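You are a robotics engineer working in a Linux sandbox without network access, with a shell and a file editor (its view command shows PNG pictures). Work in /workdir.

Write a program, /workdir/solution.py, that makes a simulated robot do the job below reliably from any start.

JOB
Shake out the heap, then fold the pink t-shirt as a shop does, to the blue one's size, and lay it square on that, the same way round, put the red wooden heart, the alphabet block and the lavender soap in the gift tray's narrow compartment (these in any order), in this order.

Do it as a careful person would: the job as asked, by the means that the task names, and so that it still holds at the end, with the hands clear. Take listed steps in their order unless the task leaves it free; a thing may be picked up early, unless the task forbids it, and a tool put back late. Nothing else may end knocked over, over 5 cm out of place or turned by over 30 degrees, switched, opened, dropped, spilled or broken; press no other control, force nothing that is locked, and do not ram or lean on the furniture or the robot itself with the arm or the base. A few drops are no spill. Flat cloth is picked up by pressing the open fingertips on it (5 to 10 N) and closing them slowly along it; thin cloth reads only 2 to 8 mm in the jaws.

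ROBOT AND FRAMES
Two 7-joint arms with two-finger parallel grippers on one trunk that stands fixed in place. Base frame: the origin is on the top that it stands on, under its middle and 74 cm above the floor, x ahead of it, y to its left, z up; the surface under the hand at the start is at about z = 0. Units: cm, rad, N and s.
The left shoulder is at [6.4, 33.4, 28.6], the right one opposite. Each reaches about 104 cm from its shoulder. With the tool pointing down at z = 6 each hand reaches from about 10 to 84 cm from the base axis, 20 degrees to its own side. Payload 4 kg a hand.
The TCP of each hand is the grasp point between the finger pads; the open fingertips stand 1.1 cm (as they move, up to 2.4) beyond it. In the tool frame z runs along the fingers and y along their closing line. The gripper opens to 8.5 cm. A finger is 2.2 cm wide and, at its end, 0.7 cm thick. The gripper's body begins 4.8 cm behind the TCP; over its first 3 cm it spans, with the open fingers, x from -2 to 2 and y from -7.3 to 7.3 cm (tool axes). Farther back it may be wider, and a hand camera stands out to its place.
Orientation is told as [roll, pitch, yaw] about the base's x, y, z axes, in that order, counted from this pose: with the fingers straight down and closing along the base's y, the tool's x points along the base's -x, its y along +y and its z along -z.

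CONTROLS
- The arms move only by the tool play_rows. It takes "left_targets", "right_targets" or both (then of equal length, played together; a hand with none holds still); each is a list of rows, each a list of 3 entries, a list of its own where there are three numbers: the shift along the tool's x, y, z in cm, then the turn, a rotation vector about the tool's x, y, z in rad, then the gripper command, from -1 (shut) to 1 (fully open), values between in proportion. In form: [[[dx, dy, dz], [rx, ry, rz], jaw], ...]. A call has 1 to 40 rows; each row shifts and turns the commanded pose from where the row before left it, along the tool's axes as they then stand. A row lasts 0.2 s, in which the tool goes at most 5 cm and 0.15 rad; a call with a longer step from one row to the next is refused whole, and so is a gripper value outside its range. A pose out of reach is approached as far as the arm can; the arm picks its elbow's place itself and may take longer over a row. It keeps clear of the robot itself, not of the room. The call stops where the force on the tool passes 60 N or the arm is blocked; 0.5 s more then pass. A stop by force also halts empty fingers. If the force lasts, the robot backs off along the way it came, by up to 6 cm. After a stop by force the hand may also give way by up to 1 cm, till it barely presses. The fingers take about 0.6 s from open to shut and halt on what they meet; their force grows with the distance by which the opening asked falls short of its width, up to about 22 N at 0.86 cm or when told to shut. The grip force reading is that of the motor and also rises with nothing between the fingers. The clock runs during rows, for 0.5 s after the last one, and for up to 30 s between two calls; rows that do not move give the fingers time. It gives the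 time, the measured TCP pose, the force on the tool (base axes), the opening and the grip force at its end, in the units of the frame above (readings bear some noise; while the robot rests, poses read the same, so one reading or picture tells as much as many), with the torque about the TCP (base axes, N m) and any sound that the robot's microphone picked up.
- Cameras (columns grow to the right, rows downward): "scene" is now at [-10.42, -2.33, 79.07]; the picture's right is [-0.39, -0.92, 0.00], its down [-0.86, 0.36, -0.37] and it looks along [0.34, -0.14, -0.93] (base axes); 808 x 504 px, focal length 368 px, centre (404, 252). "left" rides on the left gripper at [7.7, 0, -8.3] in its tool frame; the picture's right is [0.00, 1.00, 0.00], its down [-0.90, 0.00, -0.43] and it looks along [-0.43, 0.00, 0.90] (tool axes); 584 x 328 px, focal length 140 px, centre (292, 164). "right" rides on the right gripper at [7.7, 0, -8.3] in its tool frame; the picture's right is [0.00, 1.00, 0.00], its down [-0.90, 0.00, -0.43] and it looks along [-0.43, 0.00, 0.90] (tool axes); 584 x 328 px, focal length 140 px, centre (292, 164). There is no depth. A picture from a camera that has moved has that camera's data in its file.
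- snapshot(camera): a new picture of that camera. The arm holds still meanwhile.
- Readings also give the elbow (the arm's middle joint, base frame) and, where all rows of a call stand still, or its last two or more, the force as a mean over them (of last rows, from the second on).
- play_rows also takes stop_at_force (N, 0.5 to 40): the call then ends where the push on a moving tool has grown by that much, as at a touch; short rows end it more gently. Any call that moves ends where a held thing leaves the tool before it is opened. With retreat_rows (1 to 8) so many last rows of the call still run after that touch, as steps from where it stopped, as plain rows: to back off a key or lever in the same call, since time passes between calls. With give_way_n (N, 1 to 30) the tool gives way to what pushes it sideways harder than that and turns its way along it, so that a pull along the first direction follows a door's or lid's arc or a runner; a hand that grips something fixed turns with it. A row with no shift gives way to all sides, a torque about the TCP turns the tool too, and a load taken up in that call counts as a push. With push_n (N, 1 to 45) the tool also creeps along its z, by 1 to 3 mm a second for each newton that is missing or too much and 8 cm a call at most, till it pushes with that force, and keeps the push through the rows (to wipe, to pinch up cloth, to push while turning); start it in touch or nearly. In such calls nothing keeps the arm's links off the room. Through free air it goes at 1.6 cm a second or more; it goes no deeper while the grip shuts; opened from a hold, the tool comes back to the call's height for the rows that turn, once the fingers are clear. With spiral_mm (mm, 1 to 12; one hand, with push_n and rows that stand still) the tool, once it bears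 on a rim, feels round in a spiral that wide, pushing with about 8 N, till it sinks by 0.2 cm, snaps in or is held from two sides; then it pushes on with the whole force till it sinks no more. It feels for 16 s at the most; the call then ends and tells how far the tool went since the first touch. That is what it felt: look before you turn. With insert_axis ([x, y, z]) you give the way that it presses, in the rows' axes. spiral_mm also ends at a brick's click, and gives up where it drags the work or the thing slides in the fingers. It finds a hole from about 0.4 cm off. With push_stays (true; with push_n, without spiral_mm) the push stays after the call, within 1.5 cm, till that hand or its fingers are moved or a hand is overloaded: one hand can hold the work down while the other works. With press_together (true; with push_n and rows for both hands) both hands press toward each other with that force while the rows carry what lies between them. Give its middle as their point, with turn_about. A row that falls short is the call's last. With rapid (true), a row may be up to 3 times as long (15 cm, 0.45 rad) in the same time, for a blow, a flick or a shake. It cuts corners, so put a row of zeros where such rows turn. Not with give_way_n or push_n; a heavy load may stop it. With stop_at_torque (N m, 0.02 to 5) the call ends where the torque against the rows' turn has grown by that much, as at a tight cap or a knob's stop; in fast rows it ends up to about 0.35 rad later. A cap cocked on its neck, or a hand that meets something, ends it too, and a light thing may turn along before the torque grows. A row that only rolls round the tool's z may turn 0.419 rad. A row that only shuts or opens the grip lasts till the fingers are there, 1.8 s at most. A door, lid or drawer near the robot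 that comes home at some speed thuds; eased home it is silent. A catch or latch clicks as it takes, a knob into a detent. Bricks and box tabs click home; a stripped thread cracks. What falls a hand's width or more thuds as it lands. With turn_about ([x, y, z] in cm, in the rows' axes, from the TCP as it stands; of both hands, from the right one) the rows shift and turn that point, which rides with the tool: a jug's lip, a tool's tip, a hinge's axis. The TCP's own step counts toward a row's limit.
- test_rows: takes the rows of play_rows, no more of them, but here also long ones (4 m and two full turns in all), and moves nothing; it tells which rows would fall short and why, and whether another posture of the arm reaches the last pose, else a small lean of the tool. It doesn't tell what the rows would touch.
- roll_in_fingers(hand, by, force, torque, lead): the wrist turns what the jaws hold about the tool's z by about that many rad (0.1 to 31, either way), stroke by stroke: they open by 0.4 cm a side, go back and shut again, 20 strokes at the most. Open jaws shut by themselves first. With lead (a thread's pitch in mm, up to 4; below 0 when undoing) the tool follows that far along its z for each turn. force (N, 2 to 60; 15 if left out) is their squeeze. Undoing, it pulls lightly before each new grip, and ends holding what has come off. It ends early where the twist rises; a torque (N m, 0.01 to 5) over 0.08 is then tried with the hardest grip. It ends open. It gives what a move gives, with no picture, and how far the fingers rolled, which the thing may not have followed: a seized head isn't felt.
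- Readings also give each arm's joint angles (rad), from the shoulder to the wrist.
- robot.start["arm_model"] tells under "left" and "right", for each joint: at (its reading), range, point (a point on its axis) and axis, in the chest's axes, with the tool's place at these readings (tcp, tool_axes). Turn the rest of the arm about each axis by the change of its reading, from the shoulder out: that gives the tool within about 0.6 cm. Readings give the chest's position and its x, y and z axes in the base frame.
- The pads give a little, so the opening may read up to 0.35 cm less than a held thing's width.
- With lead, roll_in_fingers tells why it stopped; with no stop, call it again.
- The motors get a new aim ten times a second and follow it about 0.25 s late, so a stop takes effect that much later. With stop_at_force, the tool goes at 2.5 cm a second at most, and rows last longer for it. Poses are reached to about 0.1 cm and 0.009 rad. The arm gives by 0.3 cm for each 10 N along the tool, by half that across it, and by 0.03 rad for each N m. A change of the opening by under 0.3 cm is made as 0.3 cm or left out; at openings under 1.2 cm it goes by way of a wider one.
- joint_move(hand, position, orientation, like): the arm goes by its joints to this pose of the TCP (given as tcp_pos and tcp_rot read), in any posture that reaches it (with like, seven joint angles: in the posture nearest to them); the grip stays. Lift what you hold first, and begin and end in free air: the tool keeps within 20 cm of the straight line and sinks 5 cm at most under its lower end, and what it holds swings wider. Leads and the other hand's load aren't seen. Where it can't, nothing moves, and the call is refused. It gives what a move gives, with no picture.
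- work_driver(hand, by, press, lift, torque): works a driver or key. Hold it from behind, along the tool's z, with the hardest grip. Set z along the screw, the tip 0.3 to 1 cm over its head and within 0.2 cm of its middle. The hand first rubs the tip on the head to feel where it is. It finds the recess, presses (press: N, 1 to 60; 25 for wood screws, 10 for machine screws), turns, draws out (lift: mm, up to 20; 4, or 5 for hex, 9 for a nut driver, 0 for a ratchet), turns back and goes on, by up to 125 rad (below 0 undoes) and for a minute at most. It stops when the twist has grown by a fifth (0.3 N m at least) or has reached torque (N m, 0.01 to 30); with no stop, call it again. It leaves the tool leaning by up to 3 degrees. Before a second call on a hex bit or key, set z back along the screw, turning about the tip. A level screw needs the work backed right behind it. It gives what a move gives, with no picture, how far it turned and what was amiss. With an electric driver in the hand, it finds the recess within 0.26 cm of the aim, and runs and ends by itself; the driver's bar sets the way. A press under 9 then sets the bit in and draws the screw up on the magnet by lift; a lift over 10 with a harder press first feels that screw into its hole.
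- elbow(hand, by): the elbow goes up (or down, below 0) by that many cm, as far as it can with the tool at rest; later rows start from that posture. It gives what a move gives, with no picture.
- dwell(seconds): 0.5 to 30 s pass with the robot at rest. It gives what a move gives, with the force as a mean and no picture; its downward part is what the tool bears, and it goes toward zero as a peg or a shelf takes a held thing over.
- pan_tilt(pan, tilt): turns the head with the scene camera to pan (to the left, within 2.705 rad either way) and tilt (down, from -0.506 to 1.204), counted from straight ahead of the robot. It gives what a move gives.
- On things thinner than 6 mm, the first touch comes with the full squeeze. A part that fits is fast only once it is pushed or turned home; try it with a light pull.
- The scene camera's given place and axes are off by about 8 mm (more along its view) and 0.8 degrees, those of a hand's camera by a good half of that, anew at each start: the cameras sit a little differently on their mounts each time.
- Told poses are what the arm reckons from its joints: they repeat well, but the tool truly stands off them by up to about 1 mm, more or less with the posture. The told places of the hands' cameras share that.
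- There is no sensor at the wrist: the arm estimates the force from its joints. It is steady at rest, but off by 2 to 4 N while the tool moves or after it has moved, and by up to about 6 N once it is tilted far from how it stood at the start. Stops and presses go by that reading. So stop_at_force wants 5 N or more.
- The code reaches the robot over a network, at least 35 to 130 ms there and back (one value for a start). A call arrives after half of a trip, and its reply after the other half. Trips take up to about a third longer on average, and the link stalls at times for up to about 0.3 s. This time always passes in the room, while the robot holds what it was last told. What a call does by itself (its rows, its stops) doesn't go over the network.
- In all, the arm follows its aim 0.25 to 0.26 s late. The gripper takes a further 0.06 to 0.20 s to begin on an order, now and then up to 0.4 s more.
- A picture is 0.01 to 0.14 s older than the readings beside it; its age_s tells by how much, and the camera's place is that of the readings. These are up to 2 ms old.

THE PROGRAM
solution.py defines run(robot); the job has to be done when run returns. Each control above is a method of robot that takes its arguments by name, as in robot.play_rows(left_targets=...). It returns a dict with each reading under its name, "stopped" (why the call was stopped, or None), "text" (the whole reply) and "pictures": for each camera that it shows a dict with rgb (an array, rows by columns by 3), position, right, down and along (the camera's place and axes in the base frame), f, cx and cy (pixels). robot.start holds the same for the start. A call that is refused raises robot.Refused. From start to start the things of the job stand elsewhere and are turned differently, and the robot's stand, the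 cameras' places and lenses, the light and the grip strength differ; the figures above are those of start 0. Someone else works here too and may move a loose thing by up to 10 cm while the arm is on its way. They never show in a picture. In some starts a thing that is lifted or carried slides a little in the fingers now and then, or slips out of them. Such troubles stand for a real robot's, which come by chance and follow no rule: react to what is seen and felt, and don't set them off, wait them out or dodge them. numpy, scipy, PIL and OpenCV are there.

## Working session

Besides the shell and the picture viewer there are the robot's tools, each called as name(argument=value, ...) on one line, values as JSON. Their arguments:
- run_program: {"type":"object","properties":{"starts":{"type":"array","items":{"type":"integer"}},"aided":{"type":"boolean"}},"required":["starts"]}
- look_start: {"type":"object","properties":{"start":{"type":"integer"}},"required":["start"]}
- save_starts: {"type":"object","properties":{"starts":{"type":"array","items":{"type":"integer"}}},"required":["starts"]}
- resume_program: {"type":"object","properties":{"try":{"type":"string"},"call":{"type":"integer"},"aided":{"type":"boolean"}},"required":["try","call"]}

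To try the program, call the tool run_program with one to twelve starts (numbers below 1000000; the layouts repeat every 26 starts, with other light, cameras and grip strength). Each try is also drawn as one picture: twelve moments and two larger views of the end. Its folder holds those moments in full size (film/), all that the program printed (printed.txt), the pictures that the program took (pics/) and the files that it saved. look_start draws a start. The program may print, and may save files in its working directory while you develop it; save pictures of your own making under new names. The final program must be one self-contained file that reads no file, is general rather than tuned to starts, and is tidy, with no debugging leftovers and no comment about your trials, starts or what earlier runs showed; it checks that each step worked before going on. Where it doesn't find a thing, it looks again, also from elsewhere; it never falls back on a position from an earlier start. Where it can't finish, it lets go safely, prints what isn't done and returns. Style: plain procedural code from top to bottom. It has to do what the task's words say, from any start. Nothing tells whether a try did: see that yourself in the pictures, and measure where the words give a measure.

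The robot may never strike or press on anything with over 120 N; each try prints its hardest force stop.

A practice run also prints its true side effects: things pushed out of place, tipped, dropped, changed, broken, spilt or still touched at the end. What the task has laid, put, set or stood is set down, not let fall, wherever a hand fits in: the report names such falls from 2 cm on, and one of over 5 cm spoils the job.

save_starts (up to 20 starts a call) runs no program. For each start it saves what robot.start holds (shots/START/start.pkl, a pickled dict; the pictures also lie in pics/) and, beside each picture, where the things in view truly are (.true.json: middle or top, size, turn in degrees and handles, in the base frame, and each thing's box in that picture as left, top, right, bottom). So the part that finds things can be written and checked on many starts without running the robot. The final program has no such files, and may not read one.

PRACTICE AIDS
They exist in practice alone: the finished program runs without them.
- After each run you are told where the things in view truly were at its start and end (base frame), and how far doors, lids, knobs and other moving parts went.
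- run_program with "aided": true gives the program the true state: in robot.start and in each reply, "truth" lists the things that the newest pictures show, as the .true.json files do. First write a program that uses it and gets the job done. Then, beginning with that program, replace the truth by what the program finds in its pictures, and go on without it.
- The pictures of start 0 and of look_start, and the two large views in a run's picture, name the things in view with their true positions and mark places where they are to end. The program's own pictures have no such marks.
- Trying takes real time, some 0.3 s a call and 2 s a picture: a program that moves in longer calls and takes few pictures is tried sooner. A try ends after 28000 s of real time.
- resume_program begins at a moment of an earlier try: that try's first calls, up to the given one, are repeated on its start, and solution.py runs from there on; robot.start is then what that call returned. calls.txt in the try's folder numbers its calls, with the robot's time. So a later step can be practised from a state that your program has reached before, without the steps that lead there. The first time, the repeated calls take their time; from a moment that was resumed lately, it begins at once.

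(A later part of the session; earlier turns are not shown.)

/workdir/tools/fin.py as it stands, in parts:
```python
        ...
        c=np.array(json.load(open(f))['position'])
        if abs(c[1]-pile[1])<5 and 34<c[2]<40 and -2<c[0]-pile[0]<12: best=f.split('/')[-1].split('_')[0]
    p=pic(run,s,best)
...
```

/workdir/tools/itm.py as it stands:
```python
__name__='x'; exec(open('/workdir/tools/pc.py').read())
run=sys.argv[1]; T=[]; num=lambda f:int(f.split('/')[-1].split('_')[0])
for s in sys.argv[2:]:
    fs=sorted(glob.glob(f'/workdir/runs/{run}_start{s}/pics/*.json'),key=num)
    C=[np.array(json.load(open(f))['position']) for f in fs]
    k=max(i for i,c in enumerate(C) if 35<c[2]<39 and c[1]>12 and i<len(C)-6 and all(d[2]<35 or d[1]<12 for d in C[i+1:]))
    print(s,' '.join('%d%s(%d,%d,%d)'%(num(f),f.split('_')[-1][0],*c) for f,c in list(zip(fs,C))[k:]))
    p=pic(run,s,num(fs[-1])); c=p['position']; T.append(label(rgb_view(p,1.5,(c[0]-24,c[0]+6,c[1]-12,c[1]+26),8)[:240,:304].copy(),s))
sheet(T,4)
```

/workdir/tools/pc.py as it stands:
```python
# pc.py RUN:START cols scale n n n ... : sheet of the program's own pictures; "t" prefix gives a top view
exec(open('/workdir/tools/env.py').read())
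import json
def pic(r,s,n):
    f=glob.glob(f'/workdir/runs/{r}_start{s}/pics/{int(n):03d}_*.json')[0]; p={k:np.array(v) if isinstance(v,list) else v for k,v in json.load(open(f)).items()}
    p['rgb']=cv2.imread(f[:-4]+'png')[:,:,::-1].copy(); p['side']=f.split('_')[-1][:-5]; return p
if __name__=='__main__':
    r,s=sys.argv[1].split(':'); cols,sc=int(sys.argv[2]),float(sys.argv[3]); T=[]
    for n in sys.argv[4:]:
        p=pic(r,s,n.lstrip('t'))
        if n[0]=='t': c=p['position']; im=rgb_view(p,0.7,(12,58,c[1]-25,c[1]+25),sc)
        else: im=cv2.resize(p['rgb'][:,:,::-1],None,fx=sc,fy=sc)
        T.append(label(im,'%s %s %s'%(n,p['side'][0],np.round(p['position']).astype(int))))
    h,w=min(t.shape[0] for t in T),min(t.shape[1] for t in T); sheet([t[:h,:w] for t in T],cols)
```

```bash
cd /workdir; for s in $(seq 232 243); do echo -n "$s:[$(cat runs/046_start$s/printed.txt | head -3)] "; done; echo; python3 tools/fin.py 046 232:39.1:34.6:112 233:36.9:48.6:111 234:39.7:22.5:92 235:33.7:37.8:94 236:42.6:18:104 237:39.4:39.9:110 238:43.2:37:81 239:37.3:44.2:108 240:38.7:34.7:99 241:37.2:40.9:91 242:42.7:51:82 243:40.8:38.6:77 && cp out/m.png out/stacks.png; python3 tools/itm.py 046 $(seq 232 243) && cp out/m.png out/trays.png; python3 tools/fin2.py 046 $(seq 232 243) | paste - - | cut -c1-140
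```

```text
232:[] 233:[] 234:[] 235:[] 236:[] 237:[] 238:[] 239:[] 240:[] 241:[] 242:[] 243:[] 
232 pic 324 size-pile [0.23 0.65] beyond [ 0.11  2.23  0.12 -1.59] out 0.6
233 pic 644 size-pile [0.04 0.74] beyond [ 0.11  0.38 -0.07  0.35] out 0.3
234 pic 247 size-pile [ 0.49 -0.27] beyond [ 0.13  1.48  0.36 -1.75] out 0.6
232 324l(48,34,36) 326r(47,-41,32) 335r(48,-26,32) 337r(35,-26,20) 339r(36,30,32) 343r(36,-25,18) 355r(35,-26,21) 357r(42,-26,24) 359r(30,-27,18) 361l(32,28,20) 363l(31,10,23) 365r(36,30,32) 369r(30,9,19) 380r(36,30,32) 382l(31,34,18) 384r(35,-26,21) 386l(48,31,32) 391l(19,-34,19) 401l(48,31,32) 403l(33,28,20) 405r(35,-26,21) 408r(36,30,32) 412r(34,-18,19) 422r(36,30,32) 424l(34,22,21)
233 644l(44,48,36) 646r(48,-27,32) 655r(45,-18,32) 657r(34,-18,21) 659l(46,46,32) 663l(27,-25,19) 673l(46,46,32) 675l(29,48,20) 678r(34,-18,21) 680l(46,46,32) 684l(33,-25,19) 694l(46,46,32) 696l(30,42,19) 698r(34,-17,21) 700l(46,46,32) 704l(18,-26,19) 715l(46,46,32) 717l(32,36,19)
234 247l(47,22,36) 249r(46,-47,32) 258r(48,-32,32) 260r(46,-32,24) 262r(37,22,32) 266r(49,-31,19) 278r(46,-32,24) 280r(56,-32,24) 283r(39,-32,22) 285l(31,21,20) 287r(36,22,32) 291r(21,15,19) 302r(37,22,32) 304l(32,28,19) 306r(46,-32,24) 308r(37,22,32) 312r(35,-24,19) 323r(36,22,32) 325l(32,21,20) 327r(46,-32,24) 330r(37,22,32) 334r(49,-24,19) 345r(36,22,32) 347l(31,15,21)
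235 209l(48,37,36) 211r(48,-33,32) 220r(45,-18,32) 222r(36,-18,22) 224l(48,37,32) 228l(37,-18,19) 240r(37,-18,22) 243r(44,-19,24) 245r(29,-17,20) 247l(30,36,18) 249l(48,37,32) 251r(36,-18,22) 253l(48,37,32) 258l(22,-25,19) 269l(48,37,32) 271l(30,35,18) 273r(36,-18,22) 275r(30,34,32) 279r(37,-11,19) 290r(30,34,32) 292l(30,29,18)
236 244l(47,17,36) 246r(40,-55,32) 255r(48,-36,32) 263r(48,-36,32) 265r(35,-36,21) 267l(44,16,32) 272l(28,-42,20) 283l(44,16,32) 285l(33,20,21) 287r(35,-36,20) 289r(40,16,32) 293r(34,-43,19) 304r(40,15,32) 306l(33,13,22) 308r(35,-36,20) 310l(44,15,32) 315l(20,-41,21) 326l(44,16,32) 328l(33,7,24)
237 355l(48,39,36) 357r(48,-26,32) 366r(46,-21,32) 368r(45,-20,24) 370r(36,34,33) 374r(48,-20,19) 385r(36,34,33) 387l(31,40,19) 389r(45,-20,24) 391r(36,34,32) 395r(48,-13,19) 406r(36,34,32) 408l(33,34,20) 410r(45,-20,24) 412r(36,34,33) 416r(32,-13,19) 427r(36,34,33) 429l(34,28,20)
238 185l(48,36,36) 187r(47,-42,32) 196r(47,-25,32) 198r(39,-25,22) 200l(48,38,32) 205l(30,-32,19) 216l(48,38,32) 218l(35,46,22) 220r(39,-25,22) 222l(48,38,32) 227l(41,-20,19) 238l(48,38,32) 240l(35,39,21) 242r(39,-25,22) 244r(39,34,32) 248r(39,-32,18) 259r(39,34,33) 261l(34,33,20)
239 246l(46,44,36) 248r(48,-30,32) 257r(46,-20,32) 259r(41,-21,24) 261l(47,42,32) 265l(37,-28,19) 276l(47,41,32) 278l(29,45,19) 281r(41,-21,24) 283r(33,37,32) 287r(44,-12,19) 298r(33,37,32) 300l(30,38,19) 302r(41,-21,24) 304r(34,37,32) 309r(30,-14,19) 319r(33,37,32) 321l(32,32,19)
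240 254l(48,34,36) 256r(46,-44,32) 265r(48,-38,32) 267r(48,-38,32) 275r(50,-33,32) 277r(49,-33,24) 280r(36,32,33) 284r(52,-30,19) 303r(49,-33,24) 306r(46,-24,24) 308r(53,-43,24) 310l(31,32,19) 312l(48,33,32) 314r(50,-33,24) 316r(35,32,32) 320r(55,-39,19) 331r(35,31,32) 333l(31,31,19) 335r(49,-33,24) 338r(35,31,33) 342r(50,-26,19) 352r(35,31,33) 355l(32,25,20)
241 227l(47,40,36) 229r(48,-37,32) 238r(50,-21,32) 240r(50,-21,24) 242l(47,40,32) 246l(53,-23,19) 257l(48,40,32) 260l(29,46,19) 262r(50,-21,24) 264r(33,37,32) 268r(55,-17,19) 283r(50,-21,24) 285r(54,-12,24) 287r(46,-30,24) 290l(30,40,18) 292l(48,40,32) 294r(50,-21,24) 296r(33,37,32) 300r(50,-27,19) 311r(33,37,32) 313l(30,35,18)
242 402l(47,51,36) 404r(49,-25,32) 413r(44,-10,32) 415r(44,-11,32) 423r(49,-9,32) 425r(49,-8,24) 427l(42,52,32) 432l(47,-16,19) 442l(43,52,32) 444l(32,59,24) 446r(49,-9,24) 449l(43,52,32) 453l(49,0,19) 463l(43,52,32) 465l(33,53,23) 467r(49,-8,24) 469l(43,52,32) 474l(54,-13,19) 484l(43,52,32) 486l(33,46,21)
243 360l(48,38,36) 362r(48,-28,32) 370r(43,-14,32) 372r(43,-14,32) 381r(42,-13,32) 383r(35,-13,23) 385l(47,40,32) 389l(31,-20,19) 400l(47,40,32) 402l(33,48,21) 404r(35,-13,23) 406l(47,40,32) 410l(33,-4,19) 422r(35,-13,23) 424r(30,-4,24) 426l(47,40,32) 430l(32,6,19) 440l(47,40,32) 442l(33,42,20) 445r(35,-13,23) 447r(36,36,32) 451r(39,-20,19) 461r(36,36,33) 464l(32,35,19)
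(720, 1216, 3)
232 324	    STACKED beyond [ 0.42  0.98 -0.42 -0.21] fill 0.86 out 0.69 print 16.0 collar [1.25 6.6 ] 0.13 pleats 0.0  
233 212	    STACKED beyond [-0.3   0.16  0.28  0.24] fill 0.91 out 0.13 print 9.5 collar [1.5  4.85] 0.07 pleats 0.0  
233 432	    STACKED beyond [ 0.26  0.97 -0.85 -0.13] fill 0.84 out 0.44 print 7.38 collar [3.   6.35] 0.08 pleats 0.0  
233 644	    STACKED beyond [ 0.01  0.67  0.01 -0.42] fill 0.9 out 0.39 print 8.5 collar [0.25 6.35] 0.1 pleats 0.0  
234 247	    STACKED beyond [ 0.35  0.72  0.1  -1.28] fill 0.89 out 0.75 print 7.88 collar [1.75 5.1 ] 0.08 pleats 0.0  
235 209	    STACKED beyond [-0.45 -0.17  0.33 -0.42] fill 0.89 out 0.54 print 8.69 collar [-0.75  4.35] 0.07 pleats 0.0  
236 244	    STACKED beyond [-0.65  0.26  0.17 -0.56] fill 0.87 out 0.51 print 13.5 collar [0.  4.6] 0.1 pleats 0.0  
237 355	    STACKED beyond [ 0.43 -0.44  0.27  0.19] fill 0.91 out 0.47 print 9.94 collar [-1.   5.1] 0.1 pleats 0.0  
238 185	    STACKED beyond [1.4  0.45 0.72 0.42] fill 0.86 out 0.46 print 8.81 collar [0.5 7.1] 0.12 pleats 0.0  
239 246	    STACKED beyond [ 1.53  0.51  0.61 -0.92] fill 0.88 out 0.71 print 15.25 collar [-0.5   4.35] 0.06 pleats 0.0  
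240 254	    STACKED beyond [-0.61 -0.19  0.46  0.48] fill 0.92 out 0.2 print 10.81 collar [-1.5  5.6] 0.1 pleats 0.0  
241 227	    STACKED beyond [-0.03 -0.28 -0.28  0.22] fill 0.88 out 0.5 print 8.44 collar [1.   5.85] 0.1 pleats 0.0  
242 402	    STACKED beyond [-0.63  0.62  0.24 -1.05] fill 0.92 out 0.31 print 8.25 collar [-0.25  5.35] 0.11 pleats 0.0  
243 360	    STACKED beyond [ 0.41 -0.42 -0.25 -0.09] fill 0.9 out 0.41 print 12.25 collar [-0.75  4.85] 0.08 pleats 0.0  
(924, 1540, 3)	Traceback (most recent call last):
  File "/workdir/tools/fin.py", line 9, in <module>
    p=pic(run,s,best)
  File "<string>", line 5, in pic
TypeError: int() argument must be a string, a bytes-like object or a real number, not 'NoneType'
```

```bash
cd /workdir; sed -i 's/-2<c\[0\]-pile\[0\]<12/-2<c[0]-pile[0]<17/' tools/fin.py; python3 tools/fin.py 046 232:39.1:34.6:112 233:36.9:48.6:111 234:39.7:22.5:92 235:33.7:37.8:94 236:42.6:18:104 237:39.4:39.9:110 238:43.2:37:81 239:37.3:44.2:108 240:38.7:34.7:99 241:37.2:40.9:91 242:42.7:51:82 243:40.8:38.6:77 && cp out/m.png out/stacks.png
```

```text
232 pic 324 size-pile [0.23 0.65] beyond [ 0.11  2.23  0.12 -1.59] out 0.6
233 pic 644 size-pile [0.04 0.74] beyond [ 0.11  0.38 -0.07  0.35] out 0.3
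234 pic 247 size-pile [ 0.49 -0.27] beyond [ 0.13  1.48  0.36 -1.75] out 0.6
235 pic 209 size-pile [ 0.27 -0.31] beyond [-0.09 -0.39  0.36  0.08] out 0.7
236 pic 244 size-pile [-0.59 -0.39] beyond [-0.78  0.71  0.19 -1.1 ] out 0.4
237 pic 355 size-pile [ 0.7  -0.16] beyond [ 0.57 -0.19  0.13  0.03] out 0.3
238 pic 185 size-pile [2.32 1.06] beyond [ 1.51  1.26  0.81 -0.2 ] out 0.3
239 pic 246 size-pile [ 2.12 -0.35] beyond [ 1.3   0.32  0.82 -0.68] out 0.5
240 pic 254 size-pile [0.54 0.32] beyond [-0.23  0.88  0.77 -0.56] out 0.4
241 pic 227 size-pile [-0.36  0.18] beyond [ 0.02  0.69 -0.38 -0.51] out 0.2
242 pic 402 size-pile [-0.24 -0.24] beyond [-0.66  1.12  0.43 -1.36] out 0.3
243 pic 360 size-pile [ 0.34 -0.28] beyond [ 0.37  0.07 -0.03 -0.35] out 0.5
(924, 1232, 3)
```

View /workdir/out/stacks.png

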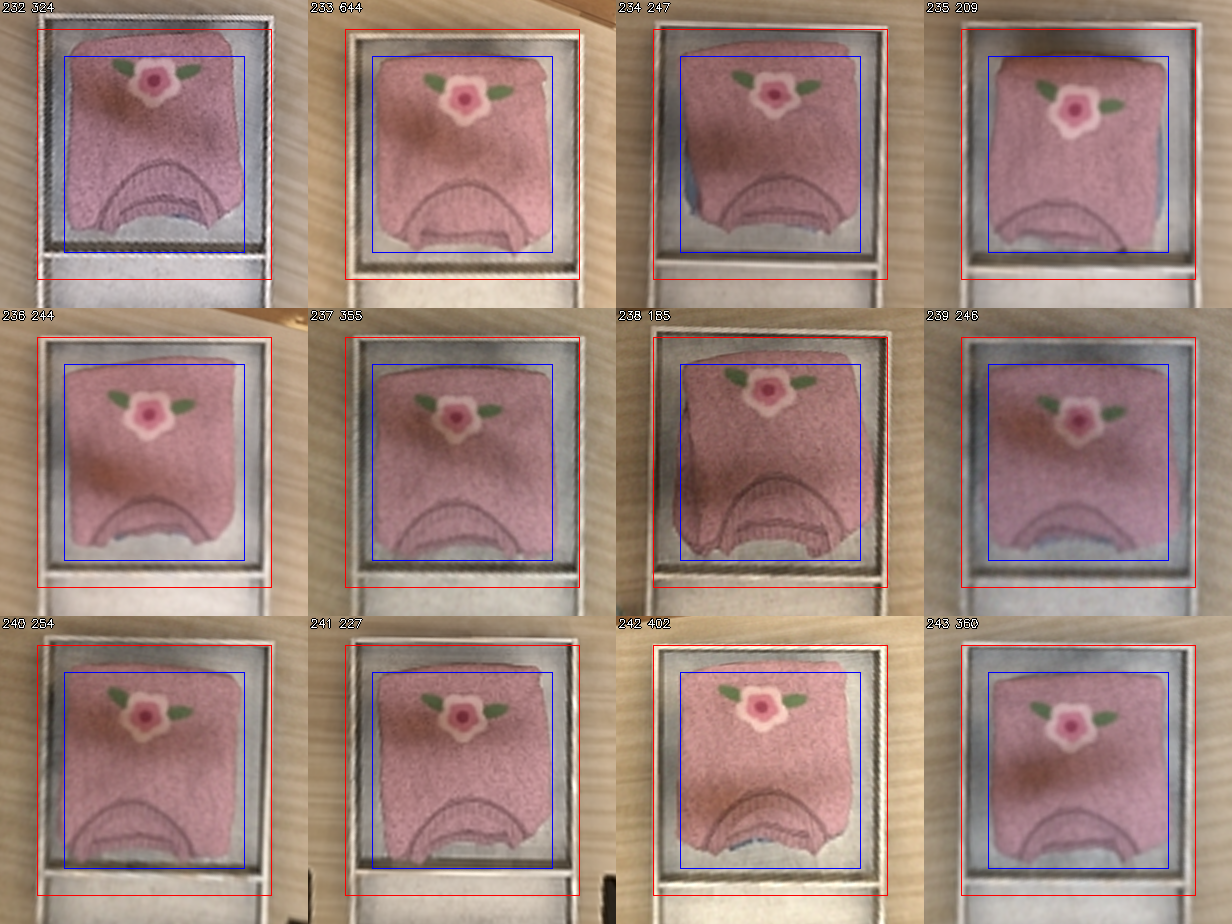

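View /workdir/out/trays.png

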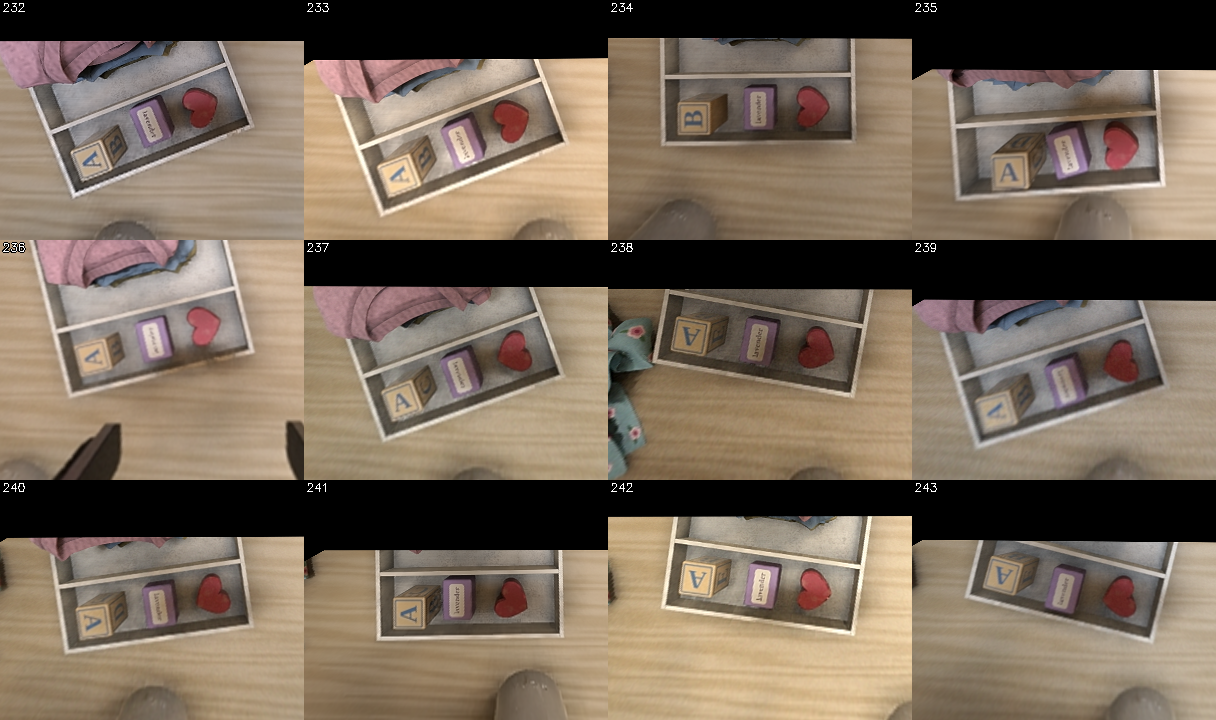

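```bash
cd /workdir && cmp solution.py solution_final3.py && echo same && python3 -m py_compile solution.py && wc -l solution.py && grep -nE "open\(|pickle|truth|imwrite|\.save\(|np\.load|start [0-9]+" solution.py | head; ls; ls -d */*046* */*/*046* 2>/dev/null | head -20
```

```text
same
1578 solution.py
__pycache__
out
pics
runs
shots
solution.py
solution_final1.py
solution_final2.py
solution_final3.py
src
src_017
src_024
src_025
src_036
src_041
src_final1
src_final2
src_final3
start0
tools
variants.json
runs/007_start1/s046_diag.pkl
runs/016_start16/s046_down.pkl
runs/025_start52/s046_rope.pkl
runs/025_start58/s046_down.pkl
runs/025_start76/s046_rope.pkl
runs/025_start77/s046_rope.pkl
runs/046_start232
runs/046_start233
runs/046_start234
runs/046_start235
runs/046_start236
runs/046_start237
runs/046_start238
runs/046_start239
runs/046_start240
runs/046_start241
runs/046_start242
runs/046_start243
```

```bash
cd /workdir/runs/046_start240 && ls && cat printed.txt | tail -30 && grep -niE "force|stop" calls.txt | cut -c1-260 | tail -30; wc -l calls.txt; for d in ../046_start*; do echo $d; tail -n 8 $d/printed.txt | cut -c1-200; done
```

```text
calls.txt
film
film.png
pics
printed.txt
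solution.py
311 calls.txt
../046_start232
../046_start233
../046_start234
../046_start235
../046_start236
../046_start237
../046_start238
../046_start239
../046_start240
../046_start241
../046_start242
../046_start243
```

```bash
cd /workdir/runs/046_start240 && cmp solution.py /workdir/solution.py && echo same_as_tested; tail -n 110 calls.txt | cut -c1-200; ls pics | tail -40
```

```text
same_as_tested
202 375.7 s snapshot
203 377.8 s play_rows
204 377.9 s snapshot
205 382.3 s play_rows
206 382.5 s snapshot
207 382.6 s snapshot
208 383.9 s play_rows
209 385.9 s play_rows
210 387.0 s play_rows
211 389.3 s play_rows
212 393.3 s play_rows
213 396.1 s play_rows
214 398.8 s play_rows
215 403.0 s play_rows
216 403.1 s snapshot
217 406.2 s play_rows
218 406.4 s snapshot
219 407.5 s play_rows
220 410.7 s play_rows
221 413.5 s play_rows
222 415.6 s play_rows
223 416.6 s play_rows
224 417.9 s play_rows
225 421.1 s play_rows
226 421.3 s snapshot
227 422.8 s play_rows
228 422.9 s snapshot
229 424.1 s play_rows
230 426.3 s play_rows
231 429.2 s play_rows
232 432.9 s play_rows
233 434.0 s play_rows
234 435.2 s play_rows
235 437.1 s play_rows
236 437.2 s snapshot
237 438.9 s play_rows
238 439.1 s snapshot
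239 444.2 s play_rows
240 444.4 s snapshot
241 445.7 s play_rows
242 450.5 s play_rows
243 451.3 s play_rows
244 451.6 s snapshot
245 453.1 s play_rows
246 455.8 s play_rows
247 457.8 s play_rows
248 459.1 s play_rows
249 466.6 s play_rows
250 467.8 s play_rows
251 469.8 s play_rows
252 472.7 s play_rows
253 474.1 s play_rows
254 475.0 s play_rows
255 476.4 s play_rows
256 477.3 s play_rows
257 481.5 s play_rows
258 485.7 s joint_move
259 488.5 s joint_move
260 489.8 s play_rows
261 492.3 s play_rows
262 492.4 s snapshot
263 494.7 s play_rows
264 494.9 s snapshot
265 497.6 s play_rows
266 497.8 s snapshot
267 501.2 s play_rows
268 501.4 s snapshot
269 504.3 s play_rows
270 504.5 s snapshot
271 507.1 s play_rows
272 507.2 s snapshot
273 511.9 s play_rows
274 512.1 s snapshot
275 513.3 s play_rows
276 517.8 s play_rows
277 518.6 s play_rows
278 518.8 s snapshot
279 519.9 s play_rows
280 522.5 s play_rows
281 524.5 s play_rows
282 525.8 s play_rows
283 533.3 s play_rows
284 534.5 s play_rows
285 536.6 s play_rows
286 539.8 s play_rows
287 541.7 s play_rows
288 541.8 s snapshot
289 545.8 s play_rows
290 545.9 s snapshot
291 548.8 s play_rows
292 549.0 s snapshot
293 553.6 s play_rows
294 553.8 s snapshot
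295 555.0 s play_rows
296 559.4 s play_rows
297 560.2 s play_rows
298 560.4 s snapshot
299 561.5 s play_rows
300 564.1 s play_rows
301 566.1 s play_rows
302 567.4 s play_rows
303 573.0 s play_rows
304 574.3 s play_rows
305 576.3 s play_rows
306 579.4 s play_rows
307 581.4 s play_rows
308 581.5 s snapshot
309 585.5 s play_rows
310 585.6 s snapshot
311 588.3 s play_rows
267_right.json
267_right.png
275_right.json
275_right.png
277_right.json
277_right.png
280_right.json
280_right.png
284_right.json
284_right.png
303_right.json
303_right.png
306_right.json
306_right.png
308_right.json
308_right.png
310_left.json
310_left.png
312_left.json
312_left.png
314_right.json
314_right.png
316_right.json
316_right.png
320_right.json
320_right.png
331_right.json
331_right.png
333_left.json
333_left.png
335_right.json
335_right.png
338_right.json
338_right.png
342_right.json
342_right.png
352_right.json
352_right.png
355_left.json
355_left.png
```

View /workdir/runs/046_start240/film.png

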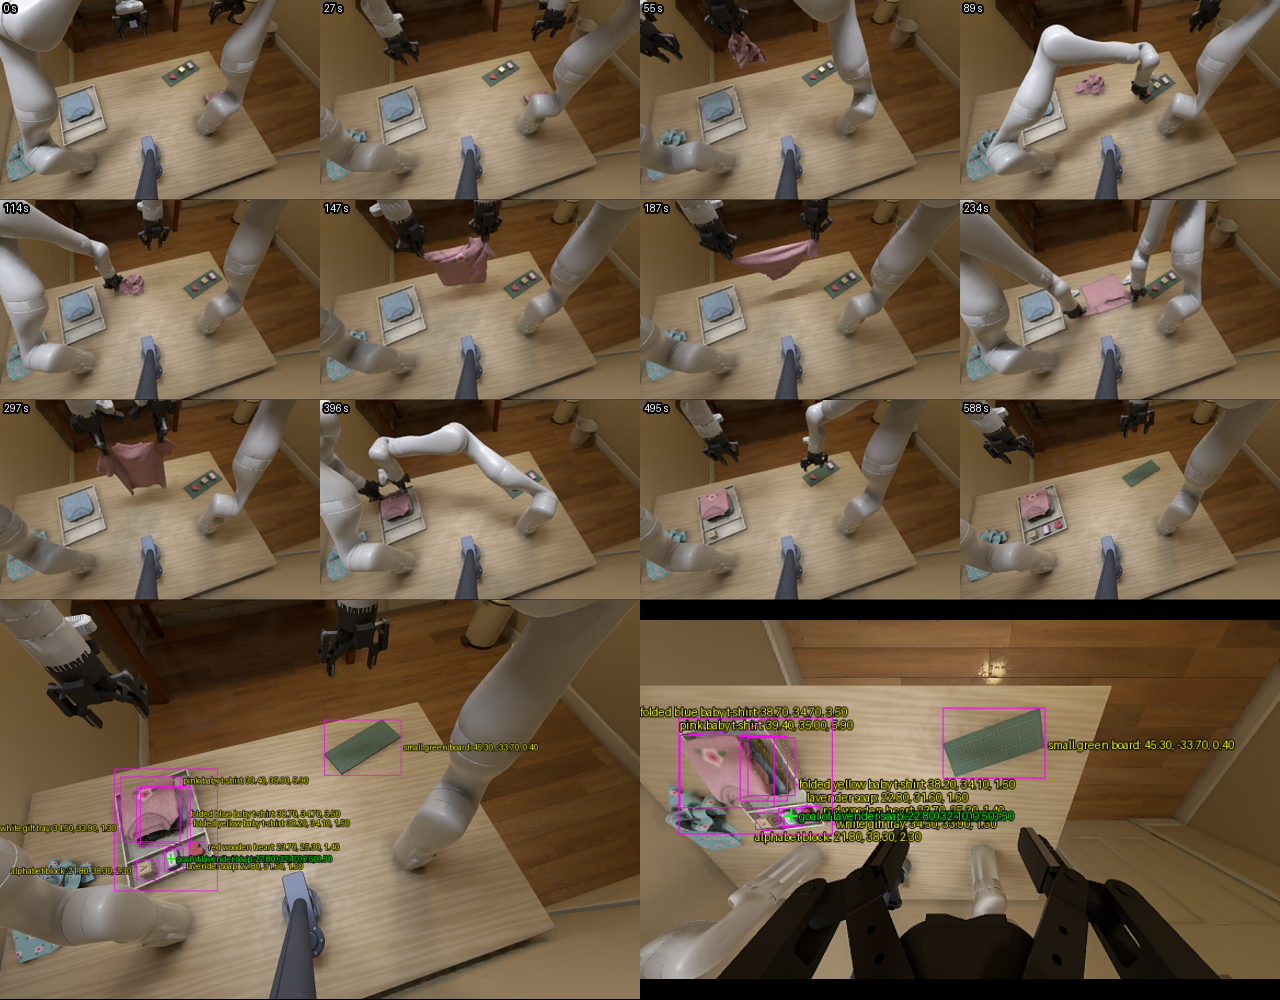

